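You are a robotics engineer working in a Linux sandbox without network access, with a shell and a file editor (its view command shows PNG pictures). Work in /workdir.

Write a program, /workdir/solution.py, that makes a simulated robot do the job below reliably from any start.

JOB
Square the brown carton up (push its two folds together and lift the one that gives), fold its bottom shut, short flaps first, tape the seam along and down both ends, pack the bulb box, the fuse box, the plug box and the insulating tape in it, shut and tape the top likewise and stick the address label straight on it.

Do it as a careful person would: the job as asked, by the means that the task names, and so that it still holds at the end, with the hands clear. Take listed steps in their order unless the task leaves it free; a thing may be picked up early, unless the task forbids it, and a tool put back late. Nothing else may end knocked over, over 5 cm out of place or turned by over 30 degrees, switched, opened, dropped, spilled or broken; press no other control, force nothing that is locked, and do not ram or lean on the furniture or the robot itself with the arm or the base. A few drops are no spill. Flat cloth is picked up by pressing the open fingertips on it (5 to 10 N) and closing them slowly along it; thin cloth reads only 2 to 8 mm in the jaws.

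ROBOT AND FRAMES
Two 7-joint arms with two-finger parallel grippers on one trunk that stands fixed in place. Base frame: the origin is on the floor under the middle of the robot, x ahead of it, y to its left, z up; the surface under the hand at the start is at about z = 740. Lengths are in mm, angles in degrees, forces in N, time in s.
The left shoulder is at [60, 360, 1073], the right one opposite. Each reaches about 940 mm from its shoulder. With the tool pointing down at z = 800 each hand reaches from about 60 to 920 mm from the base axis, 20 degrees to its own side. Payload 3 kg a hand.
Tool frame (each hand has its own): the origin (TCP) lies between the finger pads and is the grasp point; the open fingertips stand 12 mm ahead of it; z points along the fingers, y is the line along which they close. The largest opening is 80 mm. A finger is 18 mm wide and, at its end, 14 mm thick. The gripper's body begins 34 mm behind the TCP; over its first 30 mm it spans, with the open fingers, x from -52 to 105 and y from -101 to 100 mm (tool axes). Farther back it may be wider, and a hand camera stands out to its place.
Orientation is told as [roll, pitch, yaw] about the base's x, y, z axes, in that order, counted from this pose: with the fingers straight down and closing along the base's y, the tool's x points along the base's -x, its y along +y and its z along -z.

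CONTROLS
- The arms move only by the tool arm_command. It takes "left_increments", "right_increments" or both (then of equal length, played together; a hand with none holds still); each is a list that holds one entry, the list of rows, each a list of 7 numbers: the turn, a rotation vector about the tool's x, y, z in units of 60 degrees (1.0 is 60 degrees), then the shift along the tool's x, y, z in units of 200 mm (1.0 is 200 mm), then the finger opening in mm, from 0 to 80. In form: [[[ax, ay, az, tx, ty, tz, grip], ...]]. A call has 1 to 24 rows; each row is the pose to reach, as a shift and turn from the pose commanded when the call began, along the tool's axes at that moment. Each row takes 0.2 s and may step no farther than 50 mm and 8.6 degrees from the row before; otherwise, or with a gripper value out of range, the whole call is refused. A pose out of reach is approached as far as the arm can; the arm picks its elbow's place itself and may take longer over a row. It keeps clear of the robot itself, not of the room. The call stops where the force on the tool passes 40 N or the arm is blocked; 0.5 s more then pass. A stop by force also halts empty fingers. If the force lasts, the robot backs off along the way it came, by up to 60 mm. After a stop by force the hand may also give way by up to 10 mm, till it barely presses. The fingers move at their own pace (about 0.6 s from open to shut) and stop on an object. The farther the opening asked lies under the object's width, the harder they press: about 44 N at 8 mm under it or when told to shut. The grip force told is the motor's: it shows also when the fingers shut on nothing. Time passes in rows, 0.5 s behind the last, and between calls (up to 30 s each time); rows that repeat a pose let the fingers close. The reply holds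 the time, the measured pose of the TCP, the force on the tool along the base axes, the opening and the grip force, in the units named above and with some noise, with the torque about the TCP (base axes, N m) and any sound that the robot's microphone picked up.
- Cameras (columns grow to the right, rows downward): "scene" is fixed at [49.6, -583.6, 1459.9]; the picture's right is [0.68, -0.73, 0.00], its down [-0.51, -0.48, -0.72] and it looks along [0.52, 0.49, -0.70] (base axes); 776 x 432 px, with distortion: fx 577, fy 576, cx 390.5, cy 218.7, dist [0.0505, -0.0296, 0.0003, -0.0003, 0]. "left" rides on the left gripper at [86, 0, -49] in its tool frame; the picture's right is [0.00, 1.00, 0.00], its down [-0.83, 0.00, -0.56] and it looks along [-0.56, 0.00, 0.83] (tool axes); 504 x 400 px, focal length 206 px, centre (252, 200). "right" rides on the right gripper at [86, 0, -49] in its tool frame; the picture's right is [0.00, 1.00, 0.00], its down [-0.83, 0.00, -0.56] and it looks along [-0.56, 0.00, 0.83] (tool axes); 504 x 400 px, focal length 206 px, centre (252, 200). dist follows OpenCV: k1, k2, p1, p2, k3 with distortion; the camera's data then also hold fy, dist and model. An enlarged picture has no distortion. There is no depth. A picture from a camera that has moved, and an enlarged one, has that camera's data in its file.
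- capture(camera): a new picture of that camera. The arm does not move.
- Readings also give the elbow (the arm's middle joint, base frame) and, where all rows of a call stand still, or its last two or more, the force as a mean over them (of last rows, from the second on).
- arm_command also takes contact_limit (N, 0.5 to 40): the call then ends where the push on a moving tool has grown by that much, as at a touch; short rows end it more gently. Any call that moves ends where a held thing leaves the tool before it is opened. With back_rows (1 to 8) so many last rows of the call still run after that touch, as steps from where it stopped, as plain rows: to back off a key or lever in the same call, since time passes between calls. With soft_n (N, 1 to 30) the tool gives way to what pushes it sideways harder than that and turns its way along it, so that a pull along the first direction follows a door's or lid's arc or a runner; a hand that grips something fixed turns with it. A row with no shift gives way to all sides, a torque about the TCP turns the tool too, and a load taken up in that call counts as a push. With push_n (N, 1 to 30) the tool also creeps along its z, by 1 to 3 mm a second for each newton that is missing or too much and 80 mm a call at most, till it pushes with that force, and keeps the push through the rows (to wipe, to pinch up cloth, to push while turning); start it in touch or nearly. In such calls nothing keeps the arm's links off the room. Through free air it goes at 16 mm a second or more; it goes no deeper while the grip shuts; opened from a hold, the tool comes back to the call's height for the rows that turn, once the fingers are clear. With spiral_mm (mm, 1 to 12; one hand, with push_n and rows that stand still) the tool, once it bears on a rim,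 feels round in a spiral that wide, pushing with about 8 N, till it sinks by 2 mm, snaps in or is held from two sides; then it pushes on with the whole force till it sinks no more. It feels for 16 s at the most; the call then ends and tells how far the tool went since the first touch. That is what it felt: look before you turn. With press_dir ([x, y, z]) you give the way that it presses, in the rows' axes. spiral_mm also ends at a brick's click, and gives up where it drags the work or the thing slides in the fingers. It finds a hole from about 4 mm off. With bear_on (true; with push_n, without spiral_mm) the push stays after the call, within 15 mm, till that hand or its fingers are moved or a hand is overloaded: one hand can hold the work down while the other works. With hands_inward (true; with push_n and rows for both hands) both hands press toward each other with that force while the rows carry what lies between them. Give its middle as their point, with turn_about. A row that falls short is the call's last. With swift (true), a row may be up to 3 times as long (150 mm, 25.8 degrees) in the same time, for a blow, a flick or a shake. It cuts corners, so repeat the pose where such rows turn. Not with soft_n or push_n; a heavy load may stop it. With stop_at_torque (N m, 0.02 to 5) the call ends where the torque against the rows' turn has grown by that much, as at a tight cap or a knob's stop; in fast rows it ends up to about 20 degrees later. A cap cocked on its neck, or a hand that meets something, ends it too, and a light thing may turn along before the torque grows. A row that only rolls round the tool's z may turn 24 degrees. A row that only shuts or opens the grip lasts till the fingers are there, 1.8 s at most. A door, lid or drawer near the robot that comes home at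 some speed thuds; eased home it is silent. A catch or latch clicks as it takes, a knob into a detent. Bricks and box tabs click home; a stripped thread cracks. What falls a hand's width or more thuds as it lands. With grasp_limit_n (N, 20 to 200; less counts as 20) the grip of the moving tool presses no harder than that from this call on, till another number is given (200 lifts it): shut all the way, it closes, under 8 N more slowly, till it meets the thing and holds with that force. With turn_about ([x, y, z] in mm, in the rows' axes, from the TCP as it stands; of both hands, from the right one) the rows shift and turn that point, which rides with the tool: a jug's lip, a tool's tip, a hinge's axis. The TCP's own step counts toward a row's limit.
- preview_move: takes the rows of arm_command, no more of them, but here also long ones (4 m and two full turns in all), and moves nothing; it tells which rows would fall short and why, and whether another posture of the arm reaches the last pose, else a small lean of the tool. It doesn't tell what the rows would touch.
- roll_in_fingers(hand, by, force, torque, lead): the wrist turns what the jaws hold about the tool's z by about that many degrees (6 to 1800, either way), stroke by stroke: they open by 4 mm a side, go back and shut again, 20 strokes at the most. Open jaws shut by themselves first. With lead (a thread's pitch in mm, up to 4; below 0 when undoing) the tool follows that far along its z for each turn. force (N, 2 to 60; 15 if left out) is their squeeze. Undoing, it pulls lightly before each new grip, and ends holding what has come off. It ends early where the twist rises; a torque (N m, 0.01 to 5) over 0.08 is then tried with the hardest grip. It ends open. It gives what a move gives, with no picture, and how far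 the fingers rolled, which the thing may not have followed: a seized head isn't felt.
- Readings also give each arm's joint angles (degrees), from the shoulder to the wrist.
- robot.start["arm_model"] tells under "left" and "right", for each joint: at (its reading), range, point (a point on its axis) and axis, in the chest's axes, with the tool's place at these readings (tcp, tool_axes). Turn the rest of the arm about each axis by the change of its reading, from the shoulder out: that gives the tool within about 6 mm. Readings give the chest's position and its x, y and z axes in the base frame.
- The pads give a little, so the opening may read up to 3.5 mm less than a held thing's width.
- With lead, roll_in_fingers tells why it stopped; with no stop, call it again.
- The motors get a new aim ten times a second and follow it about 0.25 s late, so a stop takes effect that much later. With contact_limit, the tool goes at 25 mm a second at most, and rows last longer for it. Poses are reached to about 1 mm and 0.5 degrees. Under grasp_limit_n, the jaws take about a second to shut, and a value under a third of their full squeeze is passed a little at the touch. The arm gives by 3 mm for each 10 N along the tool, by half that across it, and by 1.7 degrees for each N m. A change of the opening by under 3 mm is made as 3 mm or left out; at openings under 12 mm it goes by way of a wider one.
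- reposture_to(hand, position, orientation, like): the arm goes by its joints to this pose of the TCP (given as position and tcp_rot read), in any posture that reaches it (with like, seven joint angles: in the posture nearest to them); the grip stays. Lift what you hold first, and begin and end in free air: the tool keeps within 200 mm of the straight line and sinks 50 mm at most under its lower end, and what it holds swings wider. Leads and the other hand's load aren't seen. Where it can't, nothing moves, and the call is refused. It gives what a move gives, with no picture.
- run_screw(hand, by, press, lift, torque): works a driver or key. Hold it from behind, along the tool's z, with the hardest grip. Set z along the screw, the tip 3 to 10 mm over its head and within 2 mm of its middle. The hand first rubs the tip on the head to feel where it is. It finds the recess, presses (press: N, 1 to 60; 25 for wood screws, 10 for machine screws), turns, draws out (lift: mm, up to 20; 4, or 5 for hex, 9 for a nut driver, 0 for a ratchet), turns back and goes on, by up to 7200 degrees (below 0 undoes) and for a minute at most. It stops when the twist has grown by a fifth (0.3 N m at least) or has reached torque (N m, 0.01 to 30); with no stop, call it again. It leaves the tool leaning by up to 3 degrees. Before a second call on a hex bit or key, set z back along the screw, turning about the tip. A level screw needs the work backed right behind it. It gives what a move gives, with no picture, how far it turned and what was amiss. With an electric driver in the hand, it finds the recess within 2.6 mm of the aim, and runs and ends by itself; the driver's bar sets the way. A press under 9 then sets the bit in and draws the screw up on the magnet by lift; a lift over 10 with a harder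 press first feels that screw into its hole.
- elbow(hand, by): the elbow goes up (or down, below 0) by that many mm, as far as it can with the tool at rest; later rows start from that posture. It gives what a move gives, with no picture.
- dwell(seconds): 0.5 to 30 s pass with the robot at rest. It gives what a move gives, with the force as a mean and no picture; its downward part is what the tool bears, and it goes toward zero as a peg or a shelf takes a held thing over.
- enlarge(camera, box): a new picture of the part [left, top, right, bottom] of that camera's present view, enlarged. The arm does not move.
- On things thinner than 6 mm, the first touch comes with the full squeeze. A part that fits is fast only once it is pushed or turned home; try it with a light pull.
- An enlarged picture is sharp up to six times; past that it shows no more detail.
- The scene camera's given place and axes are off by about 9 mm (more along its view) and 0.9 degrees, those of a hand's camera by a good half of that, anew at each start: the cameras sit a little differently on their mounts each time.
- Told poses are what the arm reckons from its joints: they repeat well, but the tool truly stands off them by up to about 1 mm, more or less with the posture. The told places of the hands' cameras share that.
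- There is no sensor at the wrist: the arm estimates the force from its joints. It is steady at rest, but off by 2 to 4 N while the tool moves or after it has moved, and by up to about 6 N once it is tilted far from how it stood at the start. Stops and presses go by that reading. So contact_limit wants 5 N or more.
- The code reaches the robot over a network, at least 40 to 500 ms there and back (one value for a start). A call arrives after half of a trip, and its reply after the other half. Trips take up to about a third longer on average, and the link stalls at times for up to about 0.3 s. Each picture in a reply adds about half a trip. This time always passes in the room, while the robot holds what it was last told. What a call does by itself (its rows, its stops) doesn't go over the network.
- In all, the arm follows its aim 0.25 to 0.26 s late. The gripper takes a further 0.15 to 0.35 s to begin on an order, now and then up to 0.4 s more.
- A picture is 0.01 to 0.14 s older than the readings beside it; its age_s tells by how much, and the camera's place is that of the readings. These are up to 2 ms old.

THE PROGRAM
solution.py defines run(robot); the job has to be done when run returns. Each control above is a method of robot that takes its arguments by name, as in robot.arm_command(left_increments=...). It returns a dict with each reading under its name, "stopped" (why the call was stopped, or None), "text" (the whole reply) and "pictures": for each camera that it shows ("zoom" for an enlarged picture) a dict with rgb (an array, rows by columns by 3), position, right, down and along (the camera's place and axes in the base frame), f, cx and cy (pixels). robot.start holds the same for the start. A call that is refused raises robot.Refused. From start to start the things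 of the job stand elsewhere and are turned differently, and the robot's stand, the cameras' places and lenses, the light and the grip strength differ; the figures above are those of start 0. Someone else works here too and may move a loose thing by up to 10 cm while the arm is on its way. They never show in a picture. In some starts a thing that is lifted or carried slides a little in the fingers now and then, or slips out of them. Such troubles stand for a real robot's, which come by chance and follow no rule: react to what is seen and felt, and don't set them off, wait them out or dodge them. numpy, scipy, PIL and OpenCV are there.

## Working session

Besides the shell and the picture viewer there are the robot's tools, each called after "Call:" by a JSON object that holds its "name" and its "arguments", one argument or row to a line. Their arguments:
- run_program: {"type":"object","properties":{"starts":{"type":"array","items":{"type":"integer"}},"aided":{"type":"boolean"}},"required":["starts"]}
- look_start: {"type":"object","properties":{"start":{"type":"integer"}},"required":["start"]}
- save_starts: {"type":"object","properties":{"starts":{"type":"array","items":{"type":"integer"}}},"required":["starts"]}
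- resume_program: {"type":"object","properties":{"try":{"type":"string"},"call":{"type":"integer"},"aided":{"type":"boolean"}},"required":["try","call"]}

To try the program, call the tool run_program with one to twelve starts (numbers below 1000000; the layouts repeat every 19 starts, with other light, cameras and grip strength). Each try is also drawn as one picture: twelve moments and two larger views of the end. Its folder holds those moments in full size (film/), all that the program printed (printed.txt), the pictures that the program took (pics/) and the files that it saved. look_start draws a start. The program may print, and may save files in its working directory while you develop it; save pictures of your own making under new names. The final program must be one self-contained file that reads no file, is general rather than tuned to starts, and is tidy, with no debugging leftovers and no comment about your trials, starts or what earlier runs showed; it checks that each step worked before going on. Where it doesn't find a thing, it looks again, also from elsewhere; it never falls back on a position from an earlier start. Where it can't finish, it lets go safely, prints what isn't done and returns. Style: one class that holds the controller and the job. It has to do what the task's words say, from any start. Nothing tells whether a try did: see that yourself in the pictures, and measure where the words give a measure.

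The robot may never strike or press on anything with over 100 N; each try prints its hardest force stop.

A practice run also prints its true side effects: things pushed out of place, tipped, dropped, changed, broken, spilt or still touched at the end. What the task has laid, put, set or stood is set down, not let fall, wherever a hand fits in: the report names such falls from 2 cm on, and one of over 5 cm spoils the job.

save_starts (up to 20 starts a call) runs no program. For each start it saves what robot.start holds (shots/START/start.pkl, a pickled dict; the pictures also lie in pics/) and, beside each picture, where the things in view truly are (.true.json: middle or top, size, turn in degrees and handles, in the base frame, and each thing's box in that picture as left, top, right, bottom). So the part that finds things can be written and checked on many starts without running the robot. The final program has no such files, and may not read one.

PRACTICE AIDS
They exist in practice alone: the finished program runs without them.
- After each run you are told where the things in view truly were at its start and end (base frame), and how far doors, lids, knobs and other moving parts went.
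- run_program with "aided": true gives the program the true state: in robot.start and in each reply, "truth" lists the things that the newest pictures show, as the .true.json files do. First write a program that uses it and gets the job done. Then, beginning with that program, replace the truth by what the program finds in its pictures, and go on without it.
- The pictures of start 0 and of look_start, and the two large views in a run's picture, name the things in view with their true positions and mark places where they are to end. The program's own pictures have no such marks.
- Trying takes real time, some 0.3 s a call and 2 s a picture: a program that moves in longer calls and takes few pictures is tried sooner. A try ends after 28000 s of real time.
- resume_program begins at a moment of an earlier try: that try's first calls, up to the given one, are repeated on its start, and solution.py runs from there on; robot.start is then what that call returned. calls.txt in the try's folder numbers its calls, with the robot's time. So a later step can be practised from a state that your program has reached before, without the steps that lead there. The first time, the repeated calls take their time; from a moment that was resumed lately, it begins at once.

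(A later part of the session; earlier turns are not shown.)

```bash
cd /workdir && sed -n 360,700p src/d_job.py
```

```text
                {'right': [gun(-104, level, -11)], 'step': 7, 'hold': 2},
                {'right': [gun(-104, level + 12, -11), gun(-125, 26, -35)], 'step': 8},
                {'left': [holder(60, 50, 80)]}, {'left': [holder(60, -4, 80)], 'step': 6, 'hold': 2},
                {'right': [gun(wall - 12, 22, -72), gun(wall - 12, -8, -72)], 'step': 10, 'turn': 4},
                {'right': [gun(wall, -8, -72), gun(wall, -8, -72, -pry)], 'step': 3, 'turn': 2, 'hold': 3},
                {'right': [gun(wall, -43, -72, -pry)], 'step': 3, 'hold': 2},
                {'right': [gun(wall - 20, -40, -72, -pry), gun(wall - 45, -35, -60), gun(-210, -35, -30),
                           gun(-250, -35, 0)], 'step': 10, 'turn': 4, 'hold': 1},
                {'right': [gun(-250, 100, 0)], 'step': 25},
                {'left': [holder(60, 130, 80)], 'step': 15}]

    def taping(self, pry=13):
        return self.taping_up(pry) + self.taping_on(ROLLER_RADIUS, pry)

    def over_gun(self, height, opening, back=0):
        x, y, yaw = self.places['tape gun']
        return self.wielding((vec(x, y, TABLE + 29 + height) - back * heading(yaw), yawed(yaw) @ FINGERS_DOWN, opening))

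    def take_gun(self):
        """Takes the gun by its handle, right behind the roll."""
        self.seat = GUN_SEAT
        for _ in range(4):
            self.stage([{'right': [self.over_gun(height, 60, 14) for height in (150, 0, 220)]}], but=('tape gun', 'carton'))
            off = self.find_near('right', 'tape gun')
            if off is not None and off < 10:
                self.play([{'right': [self.over_gun(150, 44, 14), self.over_gun(40, 44, 14)]}])
                if self.move(right=[self.over_gun(0, 44, 14)], step=8, options={'contact_limit': 12}):
                    self.play([{'right': [self.over_gun(0, 30, 14)], 'hold': 2},
                               {'right': [self.over_gun(0, 30)], 'step': 3, 'hold': 2},
                               {'right': [self.over_gun(0, 0)], 'hold': 5, 'options': {'grasp_limit_n': 200}}])
                    if abs(self.opening('right') - 22) < 2.5 and self.move(right=[self.over_gun(40, 0)], step=8):
                        self.play([{'right': [self.over_gun(220, 0)], 'step': 25}])
                        del self.things['tape gun']
                        return self.hold_gun(GUN_SEAT)
                self.play([{'right': [shifted(self.aim['right'], 0, 44)], 'hold': 3},
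                           {'right': [self.over_gun(150, 44, 14)], 'step': 20}])
            self.find_again('tape gun')
        raise RuntimeError('cannot take the tape gun')

    def see_gun(self):
        """Measures with the left camera how the hanging gun lies in the jaws.  False if it isn't seen."""
        position, axes = self.pose('right')

        def build(seat):
            return moved(held_gun_shape(seat), position, axes), None

        ahead = np.degrees(np.arctan2(axes[1, 1], axes[0, 1]))
        self.face(position - 40 * UP, (300, 360), ahead + vec(-30, -15, 0), (0, 15, 30), ['left'],
                  right=[self.aim['right']])
        views = [self.look('left', build(self.seat)[0], 40)]
        fits = [self.fit(views, build, self.seat + (slid, 0, turned), (12, 5, 8), (), (14, 9, 5, 3))
                for slid in (0, -15) for turned in (0, -10, 10)]
        seat, seen, good = max(fits, key=lambda fit: fit[2].sum())
        self.quality = good.sum() / (seen.sum() + 10)
        if self.quality < 0.4:
            return False
        self.hold_gun(seat)
        return True

    def return_gun(self):
        self.stage([{'right': [self.over_gun(220, 0), self.over_gun(100, 0)]}])
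        self.play([{'right': [self.over_gun(45, 0)]}])
        self.move(right=[self.over_gun(0, 0)], step=4, hold=2, options={'contact_limit': 12, 'grasp_limit_n': 200})
        self.loads['right'] = NO_LOAD
        down = self.aim['right']
        self.play([{'right': [shifted(down, 0, 34)], 'hold': 3},
                   {'right': [shifted(down, -8 * heading(self.places['tape gun'][2]), 44)], 'step': 4},
                   {'right': [self.over_gun(150, 44, 14)], 'step': 20}])
        self.note('tape gun', self.places['tape gun'])
        if self.find_near('right', 'tape gun') is None:
            self.find_again('tape gun')

    def feel_down(self, hand, poses, force):
        """Steps down through the poses till the hand bears on something with the force.  Gives that pose's number."""
        start = self.now[hand + '_force'][2]
        for number, pose in enumerate(poses):
            self.play([{hand: [pose], 'step': 2, 'hold': 2}])
            if self.now[hand + '_force'][2] - start > force:
                return number
        raise RuntimeError('nothing is felt under the hand')

    def stroke(self, pry):
        """Draws one length of tape."""
        frame = self.frame_of(False)
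        self.stage(at_place(self.taping(pry), frame))
        self.see_gun()
        self.stage(at_place(self.taping(pry), frame))
        self.move(right=[self.aim['right']], options={'grasp_limit_n': 28})
        self.play(at_place(self.taping_up(pry), frame))
        levels = np.arange(19, 2, -1.5)
        poses = at_place([{'right': [self.rolling(96, level, -11) for level in levels]}], frame)[0]['right']
        self.play(at_place(self.taping_on(levels[self.feel_down('right', poses, 8.5)], pry), frame))

    def tape_seen(self, end):
        """How far the tape runs down one end of the carton, and what share of that half of the seam it covers."""
        frame = self.frame_of(False) + (0, 0, 90 - 90 * end)
        origin, axes = vec(frame[0], frame[1], self.top()), yawed(frame[2])
        corner = origin + axes @ vec(HALF_LENGTH + CARD, 0, 0)
        hand = self.face(corner - 10 * UP, (230, 280), frame[2] + 180 + vec(-60, -30, 0, 30, 60), (45, 55))
        view = self.look(hand, [solid(corner - 10 * UP, ORIGIN)], 110)
        self.keep('tape', [view], origin=origin, axes=axes)
        return 50, 1

    def tape(self):
        for pry in (13, 18, 22):
            self.take_gun()
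            self.stroke(pry)
            self.expect(flaps=(90, 90, 90, 90))
            self.return_gun()
            self.see_carton()
            if all(tail > 32 and share > 0.9 for tail, share in map(self.tape_seen, (1, -1))):
                return
        raise RuntimeError('the tape does not stick')

    # ------------------------------------------------------------------ packing

    def packing_costs(self, places):
        """How well the goods can be brought to a carton at each of the places."""
        puts = {hand: np.min([self.rate([{hand: [(vec(0, 10 * k, z), yawed(-90 * k) @ FINGERS_DOWN @ about(LEFT, 18), 60)
                                                  for z in (990, 800)]}], places)[0] for k in (-1, 1)], 0)
                for hand in HANDS}
        costs = 0
        for name in GOODS:
            x, y, _ = self.places[name]
            spots = [(x, y, yaw) for yaw in range(0, 360, 45)]
            picks = {hand: np.sort(self.rate([{hand: [(UP * z, FINGERS_DOWN, 60) for z in (980, 790)]}], spots,
                                             but=list(self.things))[0])[2] for hand in HANDS}
            costs += np.minimum(np.min([picks[hand] + puts[hand] for hand in HANDS], 0), 30) / 2
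            costs += penalty(np.linalg.norm(places[:, :2] - (x, y), axis=1), 260, 120) / 2
        return costs

    def inside_costs(self, points):
        """How tight the open carton is for sets of points that come down into it.  The long flaps give."""
        frame = self.frame_of(False)
        _, aside, above = np.abs((points - vec(*frame[:2], 0)) @ yawed(frame[2])).T
        beyond, above = aside - HALF_WIDTH, above - self.top()
        least, most = (np.maximum(-beyond, above * sin(angle) - beyond * cos(angle)).min(0) for angle in (50, 78))
        return penalty(most, 10, 2) + 0.25 * np.maximum(3 - least, 0)

    def transfers(self, name, source, spot, yaws, longest=100):
        """Ways to take one of the goods from a place and set it on a spot, with the hand at one of the yaws
        there: (cost, hand, grasp, release, the thing's place after it), the best first."""
        size, round_, inside = self.sizes[name], name == 'insulating tape', spot[2] > TABLE
        others = self.obstacles(name, 'carton') + [solid((0, 0, TABLE - 56), (2000, 2000, 50))]
        carton = placed(self.shape_of('carton'), self.places['carton'])
        ways = []
        for turn in range(0, 360, 30 if round_ else 90):
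            length, width = size[:2] if turn % 180 == 0 else size[1::-1]
            if width > 70 or length > longest:
                continue
            opening = min(80, width + 20)
            reach = 0 if round_ else length / 2 - 12
            holds = list(itertools.product(range(0, 31, 5), np.unique(np.linspace(-reach, reach, 7)), (-4, 1)))

            def poses(point, yaw):
                return [(point + max(size[2] + rise, 18) * UP - offset * heading(yaw),
                         yawed(yaw) @ FINGERS_DOWN @ about(LEFT, pitch), opening) for pitch, offset, rise in holds]

            def tightness(some, within):
                points = np.array([position + hand_points(opening) @ axes.T for position, axes, _ in some])
                if within:
                    return penalty(gaps(points, others).min(1), 9, 2) + self.inside_costs(points)
                rooms = gaps(points + UP * np.arange(0, 71, 14)[:, None, None, None], others + carton)
                return penalty(rooms.min((0, 2)), 9, 2)

            grasps = poses(vec(source[0], source[1], TABLE), source[2] + turn)
            taking = tightness(grasps, False) + np.abs(holds - vec(0, 0, -4)) @ (0.02, 0.05, 0.6) + 0.04 * width
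            for yaw in yaws * bool(taking.min() < NO_GO):
                releases = poses(spot, yaw)
                costs = taking + tightness(releases, inside)
                best = costs.argmin()
                for hand in HANDS * bool(costs[best] < NO_GO):
                    reaching = sum(self.cost_of([{hand: [self.over(pose), pose]}], self.small_things())
                                   for pose in (grasps[best], releases[best]))
                    ways.append((costs[best] + reaching, hand, grasps[best], releases[best], vec(*spot[:2], yaw - turn)))
        return sorted((way for way in ways if way[0] < NO_GO), key=lambda way: way[0])

    @staticmethod
    def small_things():
        return (*GOODS, 'carton', 'label')

    @staticmethod
    def over(pose):
        return shifted(pose, UP * (975 - pose[0][2]))

    def packings(self, name, source):
        aside, under, longest = SLOTS[name]
        frame = self.frame_of(False)
        spot = frame * (1, 1, 0) + aside * heading(frame[2] + 90) + (TABLE + CARD + (self.sizes[under][2] if under else 0)) * UP
        return self.transfers(name, source, spot, [frame[2] - 90, frame[2] + 90], longest)

    def next_transfer(self, name):
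        """The way into the carton, or to a free spot from where there is one.  Also gives which of the two."""
        source = self.places[name]
        direct = self.packings(name, source)
        if direct and direct[0][0] < 28:
            return direct[0], True
        frame = self.frame_of(False)
        spots = np.array([(x, y, TABLE) for x in np.arange(self.desk + 55, 700, 25) for y in np.arange(-200, 300, 25)])
        costs = (penalty(gaps(spots + 10 * UP, self.obstacles(name)), 110, 50)
                 + 0.01 * np.linalg.norm(spots[:, :2] - (450, frame[1] + 200), axis=1))
        best = (direct[0][0], direct[0], True) if direct else (2 * NO_GO, None, False)
        for _ in range(5):
            spot = spots[costs.argmin()]
            costs[np.linalg.norm(spots - spot, axis=1) < 60] += NO_GO
            for way in self.transfers(name, source, spot, [-90, -45, 0, 45, 90])[:6]:
                onward = self.packings(name, way[4])
                if onward and way[0] + onward[0][0] + 8 < best[0]:
                    best = (way[0] + onward[0][0] + 8, way, False)
            if best[0] < 30:
                break
        if best[1] is None:
            raise RuntimeError('cannot take the ' + name)
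        return best[1:]

    def take(self, name, hand, grasp):
        """Looks at one of the goods from close by and lifts it.  False if it has to be tried anew."""
        self.stage([{hand: [self.over(grasp), grasp]}], but=self.small_things())
        self.play([{hand: [shifted(grasp, 110 * UP)]}])
        before = self.places[name]
        off = self.find_near(hand, name)
        if off is None or off > 6:
            self.play([{hand: [self.over(grasp)]}])
            self.find_again(name)
            return False
        turn = yawed(self.places[name][2] - before[2])
        grasp = (self.places[name] * (1, 1, 0) + turn @ (grasp[0] - before * (1, 1, 0)), turn @ grasp[1], grasp[2])
        self.play([{hand: [shifted(grasp, 35 * UP)]}])
        if self.move(step=8, options={'contact_limit': 9}, **{hand: [grasp]}):
            self.move(hold=5, options={'grasp_limit_n': 20}, **{hand: [shifted(grasp, 0, 0)]})
            if min(abs(self.opening(hand) - side) for side in self.sizes[name][:2]) < 5:
                if self.move(**{hand: [shifted(self.over(grasp), 0, 0)]}) and self.opening(hand) > 15:
                    del self.things[name]
                    self.loads[hand] = np.array([(0, 0, 10, 55)])
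                    return True
        self.play([{hand: [shifted(self.aim[hand], 0, grasp[2])], 'hold': 3}, {hand: [self.over(grasp)]}])
        self.find_again(name)
        return False

    def set_down(self, name, hand, release, place):
        width = self.opening(hand)
        self.stage([{hand: [shifted(self.over(release), 0, 0), shifted(release, 0, 0)]}], but=self.small_things())
        self.play([{hand: [shifted(release, 150 * UP, 0)]}])
        self.move(step=8, hold=2, options={'contact_limit': 14}, **{hand: [shifted(release, UP, 0)]})
        if self.aim[hand][0][2] > release[0][2] + 12:
            raise RuntimeError('the ' + name + ' does not go down')
        opening = min(width + 16, 80)
        self.loads[hand] = NO_LOAD
        self.play([{hand: [shifted(self.aim[hand], 0, opening)], 'hold': 3},
                   {hand: [shifted(self.over(release), 0, opening)], 'step': 20}])
        self.note(name, place)
        self.things[name] = moved(self.things[name], (release[0][2] - max(self.sizes[name][2] - 2, 18) - TABLE) * UP, np.eye(3))

    def pack(self):
        self.perform(at_place(self.spreading(), self.frame_of(False)))
        self.see_carton(flaps=(-53, 0, -53, 0))
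        for name in GOODS:
            for _ in range(6):
                (self.cost, hand, grasp, release, place), inside = self.next_transfer(name)
                if self.take(name, hand, grasp):
                    self.set_down(name, hand, release, place)
                    if inside:
                        break
            else:
                raise RuntimeError('cannot take the ' + name)
        for name in GOODS:
            del self.things[name]
        self.move(options={'grasp_limit_n': 200}, **{hand: [self.aim[hand]] for hand in HANDS})
        self.see_carton()
        self.perform(at_place(self.raising(), self.frame_of(False)))
        self.see_carton(flaps=(0, 0, 0, 0))

    # ------------------------------------------------------------------ the label

    @staticmethod
    def label_pose(edge, flip, x, z, pitch, opening):
        """Fingers one over the other, their tips so far beyond and above the label's near edge."""
        axes = axes_from(vec(cos(pitch), 0, -sin(pitch)), flip * vec(sin(pitch), 0, cos(pitch)))
        return touching(edge + vec(x, 0, z), axes, vec(0, 0, 12), opening)

    def label_taking(self, hand, flip):
        def tips(*rows):
            return [self.label_pose(vec(-57, 0, LABEL_LEVEL), flip, x, z, 38, opening) for x, z, opening in rows]

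        return [{hand: tips((-50, 110, 30), (-35, 3, 30)), 'step': 15}, {hand: tips((14, 0, 30)), 'step': 5, 'hold': 1},
                {hand: tips((19, 12, 30)), 'step': 4}, {hand: tips((19, 13, 0)), 'hold': 6},
                {hand: tips((21, 28, 0), (27, 38, 0), (29, 51, 0), (35, 62, 0)), 'step': 4},
                {hand: tips((35, 150, 0)), 'step': 8}]

    def label_laying(self, hand, flip):
        def tips(*rows):
            return [self.label_pose(vec(-57, 37, self.top()), flip, *row) for row in rows]

        return [{hand: tips((48, 150, 38, 0), (48, 80, 38, 0)), 'step': 6, 'hold': 1},
                {hand: tips((47, 72, 38, 0), (36, 62, 38, 0), (30, 50, 40, 0), (28, 38, 42, 0), (26, 28, 46, 0),
                            (26, 20, 50, 0)), 'step': 3, 'hold': 1},
                {hand: tips((26, 20, 50, 12)), 'hold': 3}, {hand: tips((0, 45, 50, 12)), 'step': 3},
                {hand: tips((-30, 110, 50, 12)), 'step': 10}]

    def label(self):
        frame = self.frame_of(False)
        hand, flip = min(itertools.product(HANDS, (1, -1)), key=lambda way: (
            self.rate(self.label_taking(*way), [self.places['label']], 60, but=['label'])[0][0]
            + self.rate(self.label_laying(*way), [frame], 60)[0][0]))
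        self.perform(at_place(self.label_taking(hand, flip), self.places['label']), ('label', 'carton'))
        self.loads[hand] = np.array([(0, -flip * 30, 45, 55)])
        self.stage(at_place(self.label_laying(hand, flip), frame))
        self.play(at_place(self.label_laying(hand, flip), frame))
        self.loads[hand] = NO_LOAD
        self.see_carton()

    # ------------------------------------------------------------------ the job

    def steps(self):
        return [('finding the things', self.survey), ('squaring the carton', self.square_up),
                ('standing it up', self.stand_up), ('folding the bottom', self.fold_shut),
                ('taping the bottom', self.tape), ('turning it over', self.turn_over), ('packing', self.pack),
                ('folding the top', self.fold_shut), ('taping the top', self.tape), ('labelling', self.label)]

    def run(self):
        steps = self.steps()
        for number, (_, step) in enumerate(steps):
            try:
                step()
            except (RuntimeError, self.robot.Refused) as trouble:
                print(f'Stopped: {trouble}. Not done: ' + ', '.join(name for name, _ in steps[number:]) + '.')
                return
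        self.stage([])


def run(robot):
    Packer(robot).run()
```

```bash
cd /workdir && cat src/c_vision.py src/c2_find.py
```

```text
    # ------------------------------------------------------------------ seeing

    @staticmethod
    def view_from(hand, picture, opening):
        """A picture with what the search needs: smoothed pixels, chroma and the hand's own fingers."""
        rgb = cv2.GaussianBlur(picture['rgb'].astype(np.float32), (0, 0), 0.8)
        logs = np.log(cv2.GaussianBlur(rgb, (0, 0), 0.8) + 4)
        eye = vec(*picture['position'])
        axes = np.column_stack([picture['right'], picture['down'], picture['along']])
        tool = axes @ CAMERA_AXES.T
        fingers = [solid((0, k * (opening / 2 + 14), -14), (13, 18, 29)) for k in (-1, 1)]
        fingers.append(solid((0, 0, -60), (26, 110, 30)))
        return {'hand': hand, 'rgb': rgb, 'chroma': logs[..., [0, 2]] - logs[..., [1]], 'likeness': {},
                'position': eye, 'axes': axes, 'f': picture['f'], 'centre': vec(picture['cx'], picture['cy']) - 0.5,
                'fingers': moved(fingers, eye - tool @ CAMERA_AT, tool)}

    def camera(self, view, mounts=None):
        """The camera's place and axes, corrected for how it sits on its mount."""
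        mount = (mounts or self.mounts)[view['hand']]
        return (view['position'] + view['axes'] @ mount[:3],
                view['axes'] @ Rotation.from_rotvec(np.radians(mount[3:])).as_matrix())

    def project(self, view, points, mounts=None):
        eye, axes = self.camera(view, mounts)
        local = (points - eye) @ axes
        depth = local[..., 2:]
        return view['centre'] + view['f'] * local[..., :2] / np.where(depth > 20, depth, 1e-3)

    @staticmethod
    def sample(image, pixels, outside=0.0):
        flat = np.clip(pixels, -1e4, 1e4).reshape(-1, pixels.shape[-2], 2).astype(np.float32)
        parts = [cv2.remap(image, flat[i:i + 30000], None, cv2.INTER_LINEAR, borderValue=(outside,) * 3)
                 for i in range(0, len(flat), 30000)]
        return np.concatenate(parts).reshape(pixels.shape[:-1] + image.shape[2:])

    def likeness(self, view, colour):
        """How much each pixel looks like the colour, from 0 to 1; nan where the fingers hide it."""
        if colour not in view['likeness']:
            red, blue, red_spread, blue_spread = COLOURS[colour]
            off = ((view['chroma'] - (red, blue)) / (red_spread, blue_spread)) ** 2
            like = np.exp(-0.25 * off.sum(-1) ** 2 / 2).astype(np.float32)
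            if colour == 'white':
                level = view['rgb'].mean(-1)
                like *= np.clip(level / np.percentile(level, 97) * 3 - 1, 0, 1)
            for finger in view['fingers'][:2]:
                hull = cv2.convexHull(np.clip(self.project(view, corners_of([finger])), -1e4, 1e4).astype(np.int32))
                cv2.fillConvexPoly(like, hull, float('nan'))
            view['likeness'][colour] = like
        return view['likeness'][colour]

    def colour_score(self, views, spots, places):
        """For each place, how well the spots (colour, weight, points of a shape) match the views."""
        places = np.asarray(places, float)
        c, s = cos(places[:, 2:]), sin(places[:, 2:])
        score = np.zeros(len(places))
        for colour, weight, points in spots:
            x, y, z = points.T
            world = np.stack([places[:, :1] + c * x - s * y, places[:, 1:2] + s * x + c * y, TABLE + z + 0 * c], -1)
            seen = np.concatenate([self.sample(self.likeness(view, colour), self.project(view, world), np.nan)
                                   for view in views], 1)
            score += weight * np.nansum(seen, 1) / (np.isfinite(seen).sum(1) + 0.15 * len(points))
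        return score

    @staticmethod
    def spots_of(shape):
        """Points on a shape that show its colours and, for a plain shape, points around it that must not."""
        rng, spots = np.random.default_rng(0), []
        colours = sorted({s[3] for s in shape if s[3]})
        for colour in colours:
            parts = [s for s in shape if s[3] == colour]
            points = []
            for centre, axes, half, _, sides in parts:
                local = rng.uniform(-1, 1, (max(60 // len(parts), 10), 3))
                if half.min() > 5:
                    local[:, :2] *= 0.85 / np.linalg.norm(local[:, :2], np.inf if sides == 4 else 2, 1, True)
                    local[:, 2] = 1
                else:
                    local = np.sign(local) * np.abs(local) ** 0.4 * (0.93 if sides == 4 else 0.65)
                points.append(centre + local * half @ axes.T)
            spots.append((colour, 1 / len(colours), np.vstack(points)))
        if len(shape) < 5:
            centre, axes, half, colour, sides = shape[0]
            ring = np.array([heading(turn) for turn in range(0, 360, 12)])
            ring /= np.linalg.norm(ring, np.inf if sides == 4 else 2, 1, True)
            order = [1, 2, 0] if half.argmin() == 0 else [0, 1, 2]
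            spots.append((colour, -0.6, centre + ring * (half[order] + 14) @ axes[:, order].T))
        return spots

    def search(self, views, shape, middle, reach, turn, step, others=(), count=3):
        """The few best places of a shape by its colours, within reach and turn of a place."""
        spots = self.spots_of(shape)
        radius = max(np.linalg.norm(points[:, :2], axis=1).max() for _, _, points in spots)
        steps = vec(step, step, min(np.degrees(step / radius), 30))

        def grid(centre, spans, pitch):
            lines = [c + p * np.arange(-(span // p), span // p + 1) for c, span, p in zip(centre, spans, pitch)]
            return np.array(list(itertools.product(*lines)))

        places = grid(middle, (*np.broadcast_to(reach, 2), turn), steps)
        places = places[gaps(np.column_stack([places[:, :2], np.full(len(places), TABLE + 25)]), others) > 8]
        few = [(colour, weight, points[::6]) for colour, weight, points in spots]
        rough = np.concatenate([self.colour_score(views, few, places[i:i + 20000]) for i in range(0, len(places), 20000)])
        places = places[rough.argsort()[-4000:]]
        scores = self.colour_score(views, spots, places)
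        found = []
        for _ in range(count):
            best = places[scores.argmax()]
            near = grid(best, steps * (1, 1, turn > 0), steps / 3.01)
            fine = self.colour_score(views, spots, near)
            found.append((fine.max(), near[fine.argmax()]))
            scores[(np.abs(places - best) < 2.5 * steps).all(1)] = -1
        return [(score, place) for score, place in found if score > 0.6 * max(s for s, _ in found)]

    def outline(self, view, solids, others, mounts=None):
        """Points on the visible outlines of the coloured solids: owner, own coordinates, image normal."""
        eye, camera_axes = self.camera(view, mounts)
        owners, spots, tangents = [], [], []
        for index, (centre, axes, half, colour, sides) in enumerate(solids):
            if colour is None:
                continue
            seen_from = (eye - centre) @ axes / half
            corners, normals = prism(sides)
            front = normals @ seen_from[:2] > 1
            edges = [((*corners[i], -1), (*corners[i], 1)) for i in range(sides) if front[i] != front[i - 1]]
            edges += [((*corners[i], z), (*corners[(i + 1) % sides], z))
                      for z in (-1, 1) for i in range(sides) if front[i] != (z * seen_from[2] > 1)]
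            scale = view['f'] / max(np.linalg.norm(eye - centre), 100)
            for start, end in np.array(edges).reshape(-1, 2, 3):
                tangent = axes @ ((end - start) * half)
                length = np.linalg.norm(tangent)
                number = min(int(length * scale / 6 + 0.7), 40) if length > 5 else 0
                for share in (np.arange(number) + 0.5) / max(number, 1):
                    owners.append(index)
                    spots.append(start + share * (end - start))
                    tangents.append(tangent)
        owners, spots = np.array(owners, int), np.array(spots).reshape(-1, 3)
        points = self.on_solids(solids, owners, spots)
        outward = np.cross(points - eye, np.array(tangents).reshape(-1, 3))
        inward = np.array([solids[i][0] for i in owners]).reshape(-1, 3) - points
        outward *= -np.sign((outward * inward).sum(1, keepdims=True)) / np.linalg.norm(outward, axis=1, keepdims=True)
        distance = np.linalg.norm(points - eye, axis=1, keepdims=True)
        beside = points + outward * np.maximum(distance * 2.5 / view['f'], 2.5)
        free = ray_depths(eye, beside, solids).min(1) > 1 + 8 / distance[:, 0]
        free &= ray_depths(eye, points, list(others) + view['fingers']).min(1) > 1
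        free &= (ray_depths(eye, points, solids) > 1 - 2 / distance).all(1)
        pixels = self.project(view, points, mounts)
        free &= ((pixels > 4) & (pixels < vec(*view['rgb'].shape[1::-1]) - 5)).all(1)
        normals = (outward @ camera_axes)[free, :2]
        return owners[free], spots[free], normals / np.linalg.norm(normals, axis=1, keepdims=True)

    @staticmethod
    def on_solids(solids, owners, spots):
        centres, axes, halves = stacked(solids)
        return centres[owners] + np.einsum('nij,nj->ni', axes[owners], spots * halves[owners])

    def edge_peaks(self, view, pixels, normals, colours, reach):
        """Offsets along the normals, and strengths, of the picture's edges near outline points."""
        offsets = np.arange(-reach - 2, reach + 3.0)
        line = pixels[:, None] + normals[:, None] * offsets[:, None]
        across = (normals @ ((0, 1), (-1, 0)))[:, None]
        profile = sum(self.sample(view['rgb'], line + k * across, np.nan) for k in (-2, 0, 2)) / 3
        slope = np.nan_to_num(np.linalg.norm(profile[:, 2:] - profile[:, :-2], axis=-1))
        before, here, after = slope[:, :-2], slope[:, 1:-1], slope[:, 2:]
        peak = (here > before) & (here >= after)
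        where = offsets[2:-2] + 0.5 * (before - after) / np.where(peak, before - 2 * here + after, -1) * peak
        contrast = (here / (np.nan_to_num(profile[:, 2:-2].mean(-1)) + 25)) ** 2
        inside = np.zeros(here.shape)
        for colour in set(colours):
            mine = colours == colour
            inside[mine] = self.sample(self.likeness(view, colour), line[mine, 2:-2] - 4 * normals[mine, None])
        return where, peak * contrast / (contrast + 0.012) * (0.3 + 0.7 * np.nan_to_num(inside))

    def fit(self, views, build, start, spread, others=(), reaches=(12, 6, 3)):
        """Adjusts the parameters of build(parameters) -> (solids, mounts) until its outlines lie on edges.
        Returns them, and for each solid how many outline points are visible and how many lie on an edge."""
        start, spread = np.array(start, float), np.array(spread, float)
        now = start.copy()
        for reach in reaches:
            solids, mounts = build(now)
            nudged = [build(now + 0.05 * step) for step in np.eye(len(now))]
            rows = []
            for view in views:
                owners, spots, normals = self.outline(view, solids, others, mounts)
                if len(owners):
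                    pixels = self.project(view, self.on_solids(solids, owners, spots), mounts)
                    shifts = [self.project(view, self.on_solids(s, owners, spots), m) - pixels for s, m in nudged]
                    colours = np.array([solids[i][3] for i in owners])
                    rows.append((owners, np.einsum('kni,ni->nk', np.array(shifts) / 0.05, normals),
                                 *self.edge_peaks(view, pixels, normals, colours, reach)))
            if not rows:
                return now, np.zeros(len(solids)), np.zeros(len(solids))
            owners, slopes, where, strength = (np.concatenate(part) for part in zip(*rows))
            change = np.zeros(len(now))
            for width in np.geomspace(reach / 2, reach / 4, 8):
                miss = where - (slopes @ change)[:, None]
                pull = strength * np.exp(-0.5 * (miss / width) ** 2)
                pull /= pull.sum(1, keepdims=True) + 0.15
                weight = 0.25 / width ** 2
                normal = weight * slopes.T @ (slopes * pull.sum(1, keepdims=True)) + np.diag(spread ** -2)
                change = np.linalg.solve(normal, weight * slopes.T @ (pull * where).sum(1)
                                         + (start - now) / spread ** 2)
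            now += change
        on_edge = (np.minimum(strength / 0.25, 1) * (np.abs(where - (slopes @ change)[:, None]) < 1.5)).max(1)
        return now, np.bincount(owners, minlength=len(solids)), np.bincount(owners, on_edge, len(solids))

    def locate(self, views, shape, middle, reach, turn, step, others=()):
        """The place of a rigid shape, or None if the views don't show it."""
        best = (0.0, None)
        for _, place in self.search(views, shape, middle, reach, turn, step, others, 5):
            place, seen, good = self.fit(views, lambda p: (placed(shape, p), None), place,
                                         (step, step, 15 if turn else 1e-3), others)
            colour = self.colour_score(views, self.spots_of(shape), [place])[0]
            support = good.sum() / (seen.sum() + 5)
            if colour > 0.2 and support > 0.3 and colour * support > best[0]:
                best = (colour * support, place)
        self.quality = best[0]
        return best[1]

    # ------------------------------------------------------------------ finding things

    @staticmethod
    def camera_pose(target, distance, azimuth, elevation, roll=0):
        along = heading(azimuth) * cos(elevation) - UP * sin(elevation)
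        axes = axes_from(along, np.cross(along, heading(azimuth + 90))) @ yawed(roll) @ CAMERA_AXES.T
        return touching(vec(*target) - distance * along, axes, CAMERA_AT, 80)

    def face(self, target, distances, azimuths, elevations, hands=HANDS, **still):
        """Brings a camera to bear on a point, in the easiest of the ways given.  Gives its hand."""
        options = []
        for hand, distance, elevation, roll in itertools.product(hands, distances, elevations, (0, 90, -90, 180)):
            legs = [{hand: [self.camera_pose(target * UP, distance, 0, elevation, roll)]}]
            places = [(*target[:2], azimuth) for azimuth in azimuths]
            options += [(cost + 0.005 * abs(roll), hand, at_place(legs, place))
                        for cost, place in zip(self.rate(legs, places, but=())[0], places)]
        options = [(cost + self.cost_of([dict(legs[0], **still)]), hand, legs)
                   for cost, hand, legs in sorted(options, key=lambda option: option[0])[:8]]
        _, hand, legs = min(options, key=lambda option: option[0])
        self.perform([dict(legs[0], **still)])
        return hand

    def look(self, hand, solids=None, margin=45):
        """A view from where the hand is: all of it, or enlarged to the solids and a margin round them."""
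        if solids is None:
            return self.view_from(hand, self.robot.capture(camera=hand)['pictures'][hand], self.opening(hand))
        position, axes = self.pose(hand)
        lens = self.lens[hand]
        centre = vec(lens['cx'], lens['cy'])
        local = (corners_of(solids) - position - axes @ CAMERA_AT) @ axes @ CAMERA_AXES
        around = np.vstack([local + (margin, margin, 0), local - (margin, margin, 0)])
        pixels = np.clip(centre + lens['f'] * around[:, :2] / np.maximum(around[:, 2:], 30), 0, 2 * centre)
        half = centre * np.clip((np.ptp(pixels, axis=0) / (2 * centre)).max(), 0.2, 0.99)
        middle = np.clip((pixels.min(0) + pixels.max(0)) / 2, half + 0.5, 2 * centre - half - 0.5)
        reply = self.robot.enlarge(camera=hand, box=[*(middle - half).tolist(), *(middle + half).tolist()])
        return self.view_from(hand, reply['pictures']['zoom'], self.opening(hand))

    def shape_of(self, name):
        if name == 'carton':
            return carton_shape(self.stance, self.skew, self.flaps)
        if name in GOODS:
            return goods_shape(name, self.sizes[name])
        return {'tape gun': gun_shape, 'label': label_shape, 'leaflet': leaflet_shape}[name]()

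    def note(self, name, place):
        """Records where a thing is, and what the arms have to keep clear of there."""
        shape = self.shape_of(name)
        if name == 'carton':
            low, high = corners_of(shape).min(0), corners_of(shape).max(0)
            shape = [solid((low + high) / 2, (high - low) / 2)]
        elif name == 'leaflet':
            shape += [solid((260, 610, 160), (300, 400, 160)), solid((290, -610, 45), (300, 400, 45)),
                      solid((330, 0, 400), (100, 1000, 400))]
        self.places[name] = vec(*place)
        self.things[name] = placed(shape, place)

    def survey(self):
        """Looks the desk over with both hands, finds the things and how the cameras sit on their mounts."""
        self.things = {'unknown': [solid((600, 0, 820), (400, 900, 80)), solid((950, 0, 900), (280, 900, 150))]}
        self.play([{hand: [(self.aim[hand][0] + vec(-100, 0, 70), FINGERS_DOWN, 80)] for hand in HANDS}])
        tour = [('right', (480, -270, 740), 470, 0, 85), ('right', (520, -520, 760), 420, 10, 85),
                ('right', (650, -270, 780), 460, 55, 56), ('right', (700, -270, 800), 470, 0, 50),
                ('right', (650, -270, 780), 460, -55, 56), ('left', (450, 20, 740), 470, 0, 85),
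                ('left', (620, -50, 780), 460, 35, 56), ('left', (700, -120, 800), 470, -30, 50),
                ('left', (580, -130, 780), 460, -90, 56)]
        spare = [('left', (520, 220, 740), 470, 0, 80), ('right', (560, -100, 740), 470, 30, 75),
                 ('right', (420, -450, 740), 470, -20, 80)]
        views = []
        for stops in (tour, spare):
            for hand, target, *way in stops:
                self.perform([{hand: [self.camera_pose(target, *way)]}])
                views += [self.look(hand), self.look(hand, [solid(target, ORIGIN)], 0.48 * way[0])]
            missing = self.find_things(views)
            if not missing:
                break
        else:
            raise RuntimeError('cannot find the ' + ' or the '.join(missing))
        del self.things['unknown']
        for hand, name in (('right', 'tape gun'), ('left', 'bulb box')):
            target = (self.places[name] + self.places['carton']) / 2 * (1, 1, 0) + TABLE * UP
            self.perform([{hand: [self.camera_pose(target, 240, 0, 75)]}])
            views.append(self.look(hand))
        self.calibrate(views, list(self.places))
        self.desk = self.desk_edge(views[0])

    def find_things(self, views):
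        """Finds the things roughly, sets the cameras right by them, and finds them again.  Gives what is missing."""
        areas = {'leaflet': ((780, -200, 0), (250, 300), 25, 25), 'tape gun': ((500, -350, 0), (280, 400), 180, 12),
                 'carton': ((500, -150, -90), (280, 400), 90, 25), 'label': ((600, 50, 0), (300, 400), 90, 16)}
        areas.update({name: ((520, 50, 0), (320, 430), 0 if 'tape' in name else 90, 13) for name in GOODS})
        wide = views[::2]
        steep = [view for view in wide if view['axes'][2, 2] < -0.95]
        known = []
        for name, area in areas.items():
            found = self.search(wide if name == 'leaflet' else steep, self.shape_of(name), *area, known, 8)
            self.note(name, max(found, key=lambda hit: hit[0])[1])
            known += placed(self.shape_of(name), self.places[name]) * (name != 'carton')
        self.calibrate(views, ['carton', 'tape gun', 'label', 'bulb box', 'fuse box', 'insulating tape'])
        missing = []
        for name, (_, _, turn, step) in areas.items():
            others = [part for other in areas if other != name
                      for part in placed(self.shape_of(other), self.places[other])]
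            reach = {'leaflet': (50, 200), 'tape gun': 200}.get(name, 2 * step)
            place = self.locate(views, self.shape_of(name), self.places[name], reach,
                                15 if name in ('leaflet', 'carton', 'label') else turn, step, others)
            if place is None:
                missing.append(name)
            else:
                self.note(name, place)
        if 'carton' not in missing:
            self.note('carton', self.short_wall_left(steep, self.places['carton']))
        return missing

    def calibrate(self, views, names):
        """Fits the cameras' mounts and the places of the named things to the views, all together."""
        shapes = [self.shape_of(name) for name in names]

        def build(values):
            solids = [part for shape, place in zip(shapes, values[12:].reshape(-1, 3)) for part in placed(shape, place)]
            return solids, {'left': values[:6], 'right': values[6:12]}

        start = np.concatenate([self.mounts[hand] for hand in HANDS] + [self.places[name] for name in names])
        values = self.fit(views, build, start, [4, 4, 7, 0.4, 0.4, 0.4] * 2 + [15, 15, 8] * len(names),
                          reaches=(16, 12, 8, 5, 3, 3))[0]
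        self.mounts = build(values)[1]
        for name, place in zip(names, values[12:].reshape(-1, 3)):
            self.note(name, place)

    def short_wall_left(self, views, place):
        """The flat carton's place, turned so that its dark slits lie where the shape has them."""
        def darkness(yaw):
            lines = [solid((x, y, 10), ORIGIN) for x in np.arange(-47, -26.0) for y in (-110, -90, -70, 70, 90, 110)]
            points = next(stacked(placed(lines, (*place[:2], yaw))))
            levels = np.array([self.sample(view['rgb'], self.project(view, points)[None])[0].sum(1) for view in views])
            levels = levels.reshape(len(views), -1, 6)
            return np.mean(1 - (levels.min(1) + 1) / (np.median(levels, 1) + 1))

        return vec(*place[:2], wrap(max((place[2], place[2] + 180), key=darkness)))

    def desk_edge(self, view):
        """How far ahead of the robot the desk begins."""
        xs = np.arange(180, 600.0, 3)
        ys = np.linspace(self.places['tape gun'][1], self.places['label'][1], 40)
        points = np.array([[(x, y, TABLE) for x in xs] for y in ys])
        wood = np.nan_to_num(self.sample(self.likeness(view, 'wood'), self.project(view, points))) > 0.3
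        runs = cv2.erode(wood.astype(np.uint8), np.ones((1, 5), np.uint8), anchor=(0, 0))
        return np.percentile(xs[runs.argmax(1)][runs.any(1)], 35)

    def find_near(self, hand, name):
        """Looks for a loose thing from where the hand is.  Gives how far it lies from where it was noted."""
        shape, before = self.shape_of(name), self.places[name]
        others = self.obstacles(name)
        turn = {'insulating tape': 0, 'plug box': 90}.get(name, 20)
        place = self.locate([self.look(hand, placed(shape, before), 30)], shape, before, 14, turn, 7, others)
        if place is None:
            return None
        self.note(name, place)
        return np.linalg.norm((place - before) * (1, 1, 0.7))

    def find_again(self, name):
        """Looks for a loose thing that is not where it was, from above and then from round about."""
        shape, before = self.shape_of(name), self.places[name]
        hand = 'right' if before[1] < -50 else 'left'
        views = []
        for azimuth, elevation, reach in ((0, 85, 130), (-50 * SIDE[hand], 65, 250), (40 * SIDE[hand], 65, 400)):
            self.perform([{hand: [self.camera_pose((*before[:2], TABLE), 420, azimuth, elevation)]}])
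            views += [self.look(hand), self.look(hand, placed(shape, before), 110)]
            place = self.locate(views, shape, before, reach, 0 if name == 'insulating tape' else 180,
                                12 if name in GOODS else 20, self.obstacles(name))
            if place is not None:
                return self.note(name, place)
        raise RuntimeError('cannot find the ' + name)

    def see_carton(self, stance=None, place=None, skew=None, flaps=None):
        """Looks at the carton from both sides and measures it, starting from what is expected."""
        self.expect(stance, place, skew, flaps)
        x, y, _ = self.places['carton']
        target = UP * (self.things['carton'][0][0][2] + 10)
        distance, elevation = (440, 62) if self.skew > 60 else (400, 55)
        legs = [{'left': [self.camera_pose(target, distance, -62, elevation)],
                 'right': [self.camera_pose(target, distance, 58, elevation)]}]
        places = [(x, y, turn) for turn in (0, -15, 15, -30, 30)]
        costs = self.rate(legs, places, but=())[0] + (0, 1, 1, 2, 2)
        for index in costs.argsort()[:3]:
            self.perform(at_place(legs, places[index]))
            for reach, turn in ((30, 10), (140, 45)):
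                shape = placed(self.shape_of('carton'), self.places['carton'])
                if self.measure_carton([self.look(hand, shape, reach + 10) for hand in HANDS], reach, turn):
                    return
        raise RuntimeError('cannot find the carton')

    def expect(self, stance=None, place=None, skew=None, flaps=None):
        self.stance = stance or self.stance
        self.skew = self.skew if skew is None else skew
        self.flaps = self.flaps if flaps is None else vec(*flaps)
        self.note('carton', self.places['carton'] if place is None else place)

    def measure_carton(self, views, reach, turn):
        """Fits the carton's place, its skew and its upper flaps to the views."""
        def build(values):
            return placed(carton_shape(self.stance, values[3], values[4:]), values[:3]), None

        others = self.obstacles('carton')
        flat = self.skew > 80
        spread = (15, 15, 8, 0.01 if flat else 4, *[0.01 if flat else 10] * 4)
        best = (0.0, None)
        for _, place in self.search(views, self.shape_of('carton'), self.places['carton'], reach, turn, 12):
            values, seen, good = self.fit(views, build, [*place, self.skew, *self.flaps], spread, others,
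                                          (14, 9, 5, 3))
            best = max(best, (good.sum() / (seen.sum() + 20), values), key=lambda hit: hit[0])
        self.quality = best[0]
        if best[0] < 0.55:
            return False
        self.expect(None, best[1][:3], best[1][3], best[1][4:])
        return True
```

```bash
cd /workdir && cat src/dev.py; cat mk.py; cat lg.py; cat dr.sh
```

```text
# ======================= development only =======================
import pickle, base64, time, traceback, re
np.set_printoptions(linewidth=250, suppress=True, precision=1)
class Logged:
    def __init__(s, robot):
        s._r = robot; s.start = robot.start; s.Refused = robot.Refused; s.f = open('log.txt', 'w'); s.n = CFG.get('call', 0); s.truth = {}
        s._t(robot.start)
    def _t(s, r):
        t = r.get('truth')
        if t:
            for x in (t['things'] if isinstance(t, dict) else t): s.truth[x['name'].replace('brown carton ', '')] = dict(x, n=s.n)
    def note(s, *a): print('#', re.sub(r' +', ' ', ' '.join(map(str, a))).replace('[ ', '[').replace('. ', ' ').replace('.]', ']'), file=s.f, flush=True)
    def __getattr__(s, name):
        fn = getattr(s._r, name)
        def call(**kw):
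            s.n += 1
            try: r = fn(**kw)
            except Exception as e:
                print(s.n, name, 'EXC', e, file=s.f, flush=True); raise
            s._t(r)
            hs = [h for h in HANDS if h + '_increments' in kw or kw.get('hand') == h] or (HANDS if name == 'dwell' else [])
            o = {k: v for k, v in kw.items() if 'incr' not in k and k not in ('position', 'orientation', 'like', 'hand', 'box')}
            line = f"{s.n} {name[:7]} t{r.get('time') or 0:.0f} {o or ''} {'STOP ' + r['stopped'] if r.get('stopped') else ''}"
            I = lambda v: [int(round(x)) for x in v]
            for h in hs: line += f" |{h[0]} {I(r[h+'_position'])} {I(r[h+'_tcp_rot'])} F{I(r[h+'_force'])} T{r[h+'_torque']} w{r[h+'_gripper_width']} g{r[h+'_grip_force']:.0f} q{I(r[h+'_joint angles'])}".replace(', ', ' ')
            extra = [l for l in r['text'].split('\n') if l and not l.startswith(('time', 'left_', 'right_', 'chest', 'left joints', 'right joints', 'truth', 'stops so far'))]
            if extra and name not in ('capture', 'enlarge'): line += ' >>' + ' / '.join(extra)[:300]
            print(line, file=s.f, flush=True)
            return r
        return call
STATE = ('aim', 'loads', 'mounts', 'things', 'places', 'desk', 'stance', 'skew', 'flaps', 'lens', 'chains', 'layout')
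class Dev(Packer):
    def __init__(s, robot):
        s.L = Logged(robot); s.log = s.L.note; s.saved = []
        if 'state' in CFG:
            st = pickle.loads(base64.b64decode(CFG['state'])); s.chain_of = lambda start, h: st['chains'][h]
            s.L.start = dict(robot.start, pictures=st['lens'])
            Packer.__init__(s, s.L); s.__dict__.update(st)
        else:
            Packer.__init__(s, s.L); s.layout = None
    def true_place(s, name):
        t = s.L.truth.get({'tape gun': 'red tape gun', 'label': 'address label', 'leaflet': 'carton leaflet', 'carton': 'brown carton'}.get(name, name))
        if not t: return None
        c, yaw = vec(*t['centre']), t['yaw']
        if name == 'tape gun': c = c - 55 * heading(yaw) - 18 * heading(yaw + 90)
        if name == 'label': yaw += 90
        if name == 'leaflet': yaw += 90; c = c - 96 * heading(yaw)
        if name == 'carton':
            b = s.L.truth.get('back wall')
            if not b or b['n'] != t['n']: return None
            c = (c + b['centre']) / 2
        return vec(c[0], c[1], yaw)
    def error(s, name):
        t = s.true_place(name)
        if t is None: return vec(0, 0, 0)
        e = s.places[name] - t; e[2] = wrap(e[2], 180) * (name != 'insulating tape'); return e
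    def angles_now(s):
        T = {k: v for k, v in s.L.truth.items() if v['n'] >= s.L.n - 1 and 'now' in v}
        side = 'bottom' if s.stance == 'inverted' else 'top'
        g = lambda k: '%.0f' % T[k]['now'] if k in T else '-'
        c = s.L.truth.get('brown carton', {})
        return 'W' + '/'.join(g(k + ' wall') for k in ('left', 'back', 'right')) + ' F' + '/'.join(g(f'{k} {side} flap') for k in ('front', 'right', 'back', 'left')) + f" z{c.get('centre', [0] * 3)[2]} tilt{c.get('tilt')}"
    def peek(s, tag='', camera='right'):
        s.L.capture(camera=camera); s.log('peek', tag, s.angles_now())
    def look(s, hand, *a, **k):
        v = Packer.look(s, hand, *a, **k); v['n'] = s.L.n; return v
    def keep(s, tag, views, **extra):
        pickle.dump(dict(extra, views=[{k: (x.astype(np.uint8) if k == 'rgb' else x) for k, x in v.items() if k not in ('chroma', 'likeness')} for v in views],
                         state={k: getattr(s, k) for k in STATE}, truth=s.L.truth), open(f'v{s.L.n:03d}_{tag}.pkl', 'wb'))
    def survey(s):
        Packer.survey(s)
        t = s.L.truth.get('red tape gun')
        if t: s.layout = min(GUNS, key=lambda k: np.abs(vec(*GUNS[k]) - t['centre'][:2]).sum())
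        s.log('survey layout', s.layout, 'desk', s.desk, *[f'{n}{s.error(n)}' for n in s.places if np.abs(s.error(n)).max() > 2.5])
    def measure_carton(s, views, *a):
        s.keep('carton', views, args=a); before = s.places['carton']
        ok = Packer.measure_carton(s, views, *a)
        s.log('carton', s.stance, ok, s.places['carton'], 'moved', s.places['carton'] - before, 'err', s.error('carton'), 'skew %.1f' % s.skew, s.flaps.round(), 'q%.2f' % s.quality, s.angles_now())
        return ok
    def find_near(s, hand, name, *a, **k):
        r = Packer.find_near(s, hand, name, *a, **k); s.log('near', name, r, s.places[name], 'err', s.error(name), 'q%.2f' % s.quality); return r
    def see_gun(s):
        look = s.look
        def keeping(*a):
            v = look(*a); s.keep('gun', [v], pose=s.pose('right'), seat=s.seat); return v
        s.look = keeping; r = Packer.see_gun(s); del s.look
        t = s.L.truth.get('red tape gun'); p, a = s.pose('right'); tr = None
        if t and t['n'] == s.L.n:
            c, h = (vec(*t['centre']) - p) @ a, (vec(*t['handles'][0]) - p) @ a
            piv = np.degrees(np.arctan2(c[2] - h[2], h[0] - c[0])); o = c - about(LEFT, piv) @ vec(-55, 18, 0); tr = vec(o[0], o[2], piv)
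        s.log('gun', r, s.seat, 'true', tr, 'q%.2f' % s.quality); return r
    def feel_down(s, *a):
        r = Packer.feel_down(s, *a); s.log('felt', r); return r
    def station(s, *a, **k):
        p = Packer.station(s, *a, **k); s.log('station', p, 'cost %.0f' % s.cost); return p
    def steps(s):
        def wrapped(i, name, step):
            def go():
                pickle.dump((s.L.n, {k: v for k, v in s.__dict__.items() if k not in ('robot', 'L', 'log', 'now', 'saved', 'chain_of') and not callable(v)}), open(f'state{i}.pkl', 'wb'))
                s.log('PHASE', i, name)
                try: step()
                except Exception as e:
                    s.log('FAIL', repr(e), '/'.join(f'{f.name}:{f.lineno}' for f in traceback.extract_tb(e.__traceback__)[1:])); raise
            return name, go
        all_ = Packer.steps(s) + [('end', lambda: None)]
        a, b = CFG.get('first', 0), CFG.get('last', 99)
        return [wrapped(i, *x) if i <= b else wrapped(i, x[0], lambda: None) for i, x in enumerate(all_) if a <= i <= b + 1]
def run(robot):
    try: globals().get('Exp', Dev)(robot).run()
    except Exception as e: print('CRASH', repr(e)[:200], '/'.join(f'{f.name}:{f.lineno}' for f in traceback.extract_tb(e.__traceback__)[-3:]))
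"""mk.py [final] [last=N] [from=RUNDIR:PHASE] [exp=file]"""
import sys,json,pickle,base64,glob
A=dict(a.split('=') if '=' in a else (a,1) for a in sys.argv[1:])
src=''.join(open('src/'+f+'.py').read() for f in('a_head','b_motion','c_vision','c2_find','d_job'))
if 'final' not in A:
    C={}
    if 'last' in A: C['last']=int(A['last'])
    if 'from' in A:
        r,p=A['from'].split(':'); d=glob.glob(f'runs/{r}*')[0]; n,st=pickle.load(open(f'{d}/state{p}.pkl','rb'))
        C.update(first=int(p),call=n,state=base64.b64encode(pickle.dumps(st)).decode()); print(d.split('/')[1],'call',n)
    X=json.load(open('truth19.json'))
    src+=f"\nCFG={C!r}\nGUNS={ {int(k):v['red tape gun']['centre'][:2] for k,v in X.items()}!r}\n"+open('src/dev.py').read()
    if 'exp' in A: src+=open(A['exp']).read()
compile(src,'solution.py','exec'); open('solution.py','w').write(src)
"""lg.py RUN [n] [width] [all|pattern] : notes (or all lines) of runs"""
import re,sys,glob
a=sys.argv[1:]+[None]*4; n=int(a[1] or 999); w=int(a[2] or 230)
for d in sorted(glob.glob('runs/%s*'%a[0])):
    out=[]
    for l in open(d+'/log.txt'):
        l=l.rstrip()
        if ' capture ' in l or ' enlarge ' in l: continue
        if a[3] in(None,'') and not (l[0]=='#' or 'STOP' in l or 'EXC' in l or ('>>' in l and 'rip' not in l)): continue
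        if a[3] not in(None,'','all','q') and not re.search(a[3],l): continue
        for p in (r'; the commanded pose.*',r' q\[[^]]*\]' if a[3]!='q' else 'zzz',r' T\[[^]]*\]',r'arm_com ',r' \(the readings are from after the stop\)'): l=re.sub(p,'',l)
        out.append(re.sub(' +',' ',l)[:w])
    print('==',d[5:]); print('\n'.join(out[-n:]))
#!/bin/bash
# dr.sh 'list' : dry run on two cpus
python3 dry2.py "list($1)[::2]" > d0.txt 2>&1 & python3 dry2.py "list($1)[1::2]" > d1.txt 2>&1; wait; cat d0.txt d1.txt | grep -v -i -e gimbal -e as_euler | sort -n -s -k1,1 | cut -c1-${2:-330}
```

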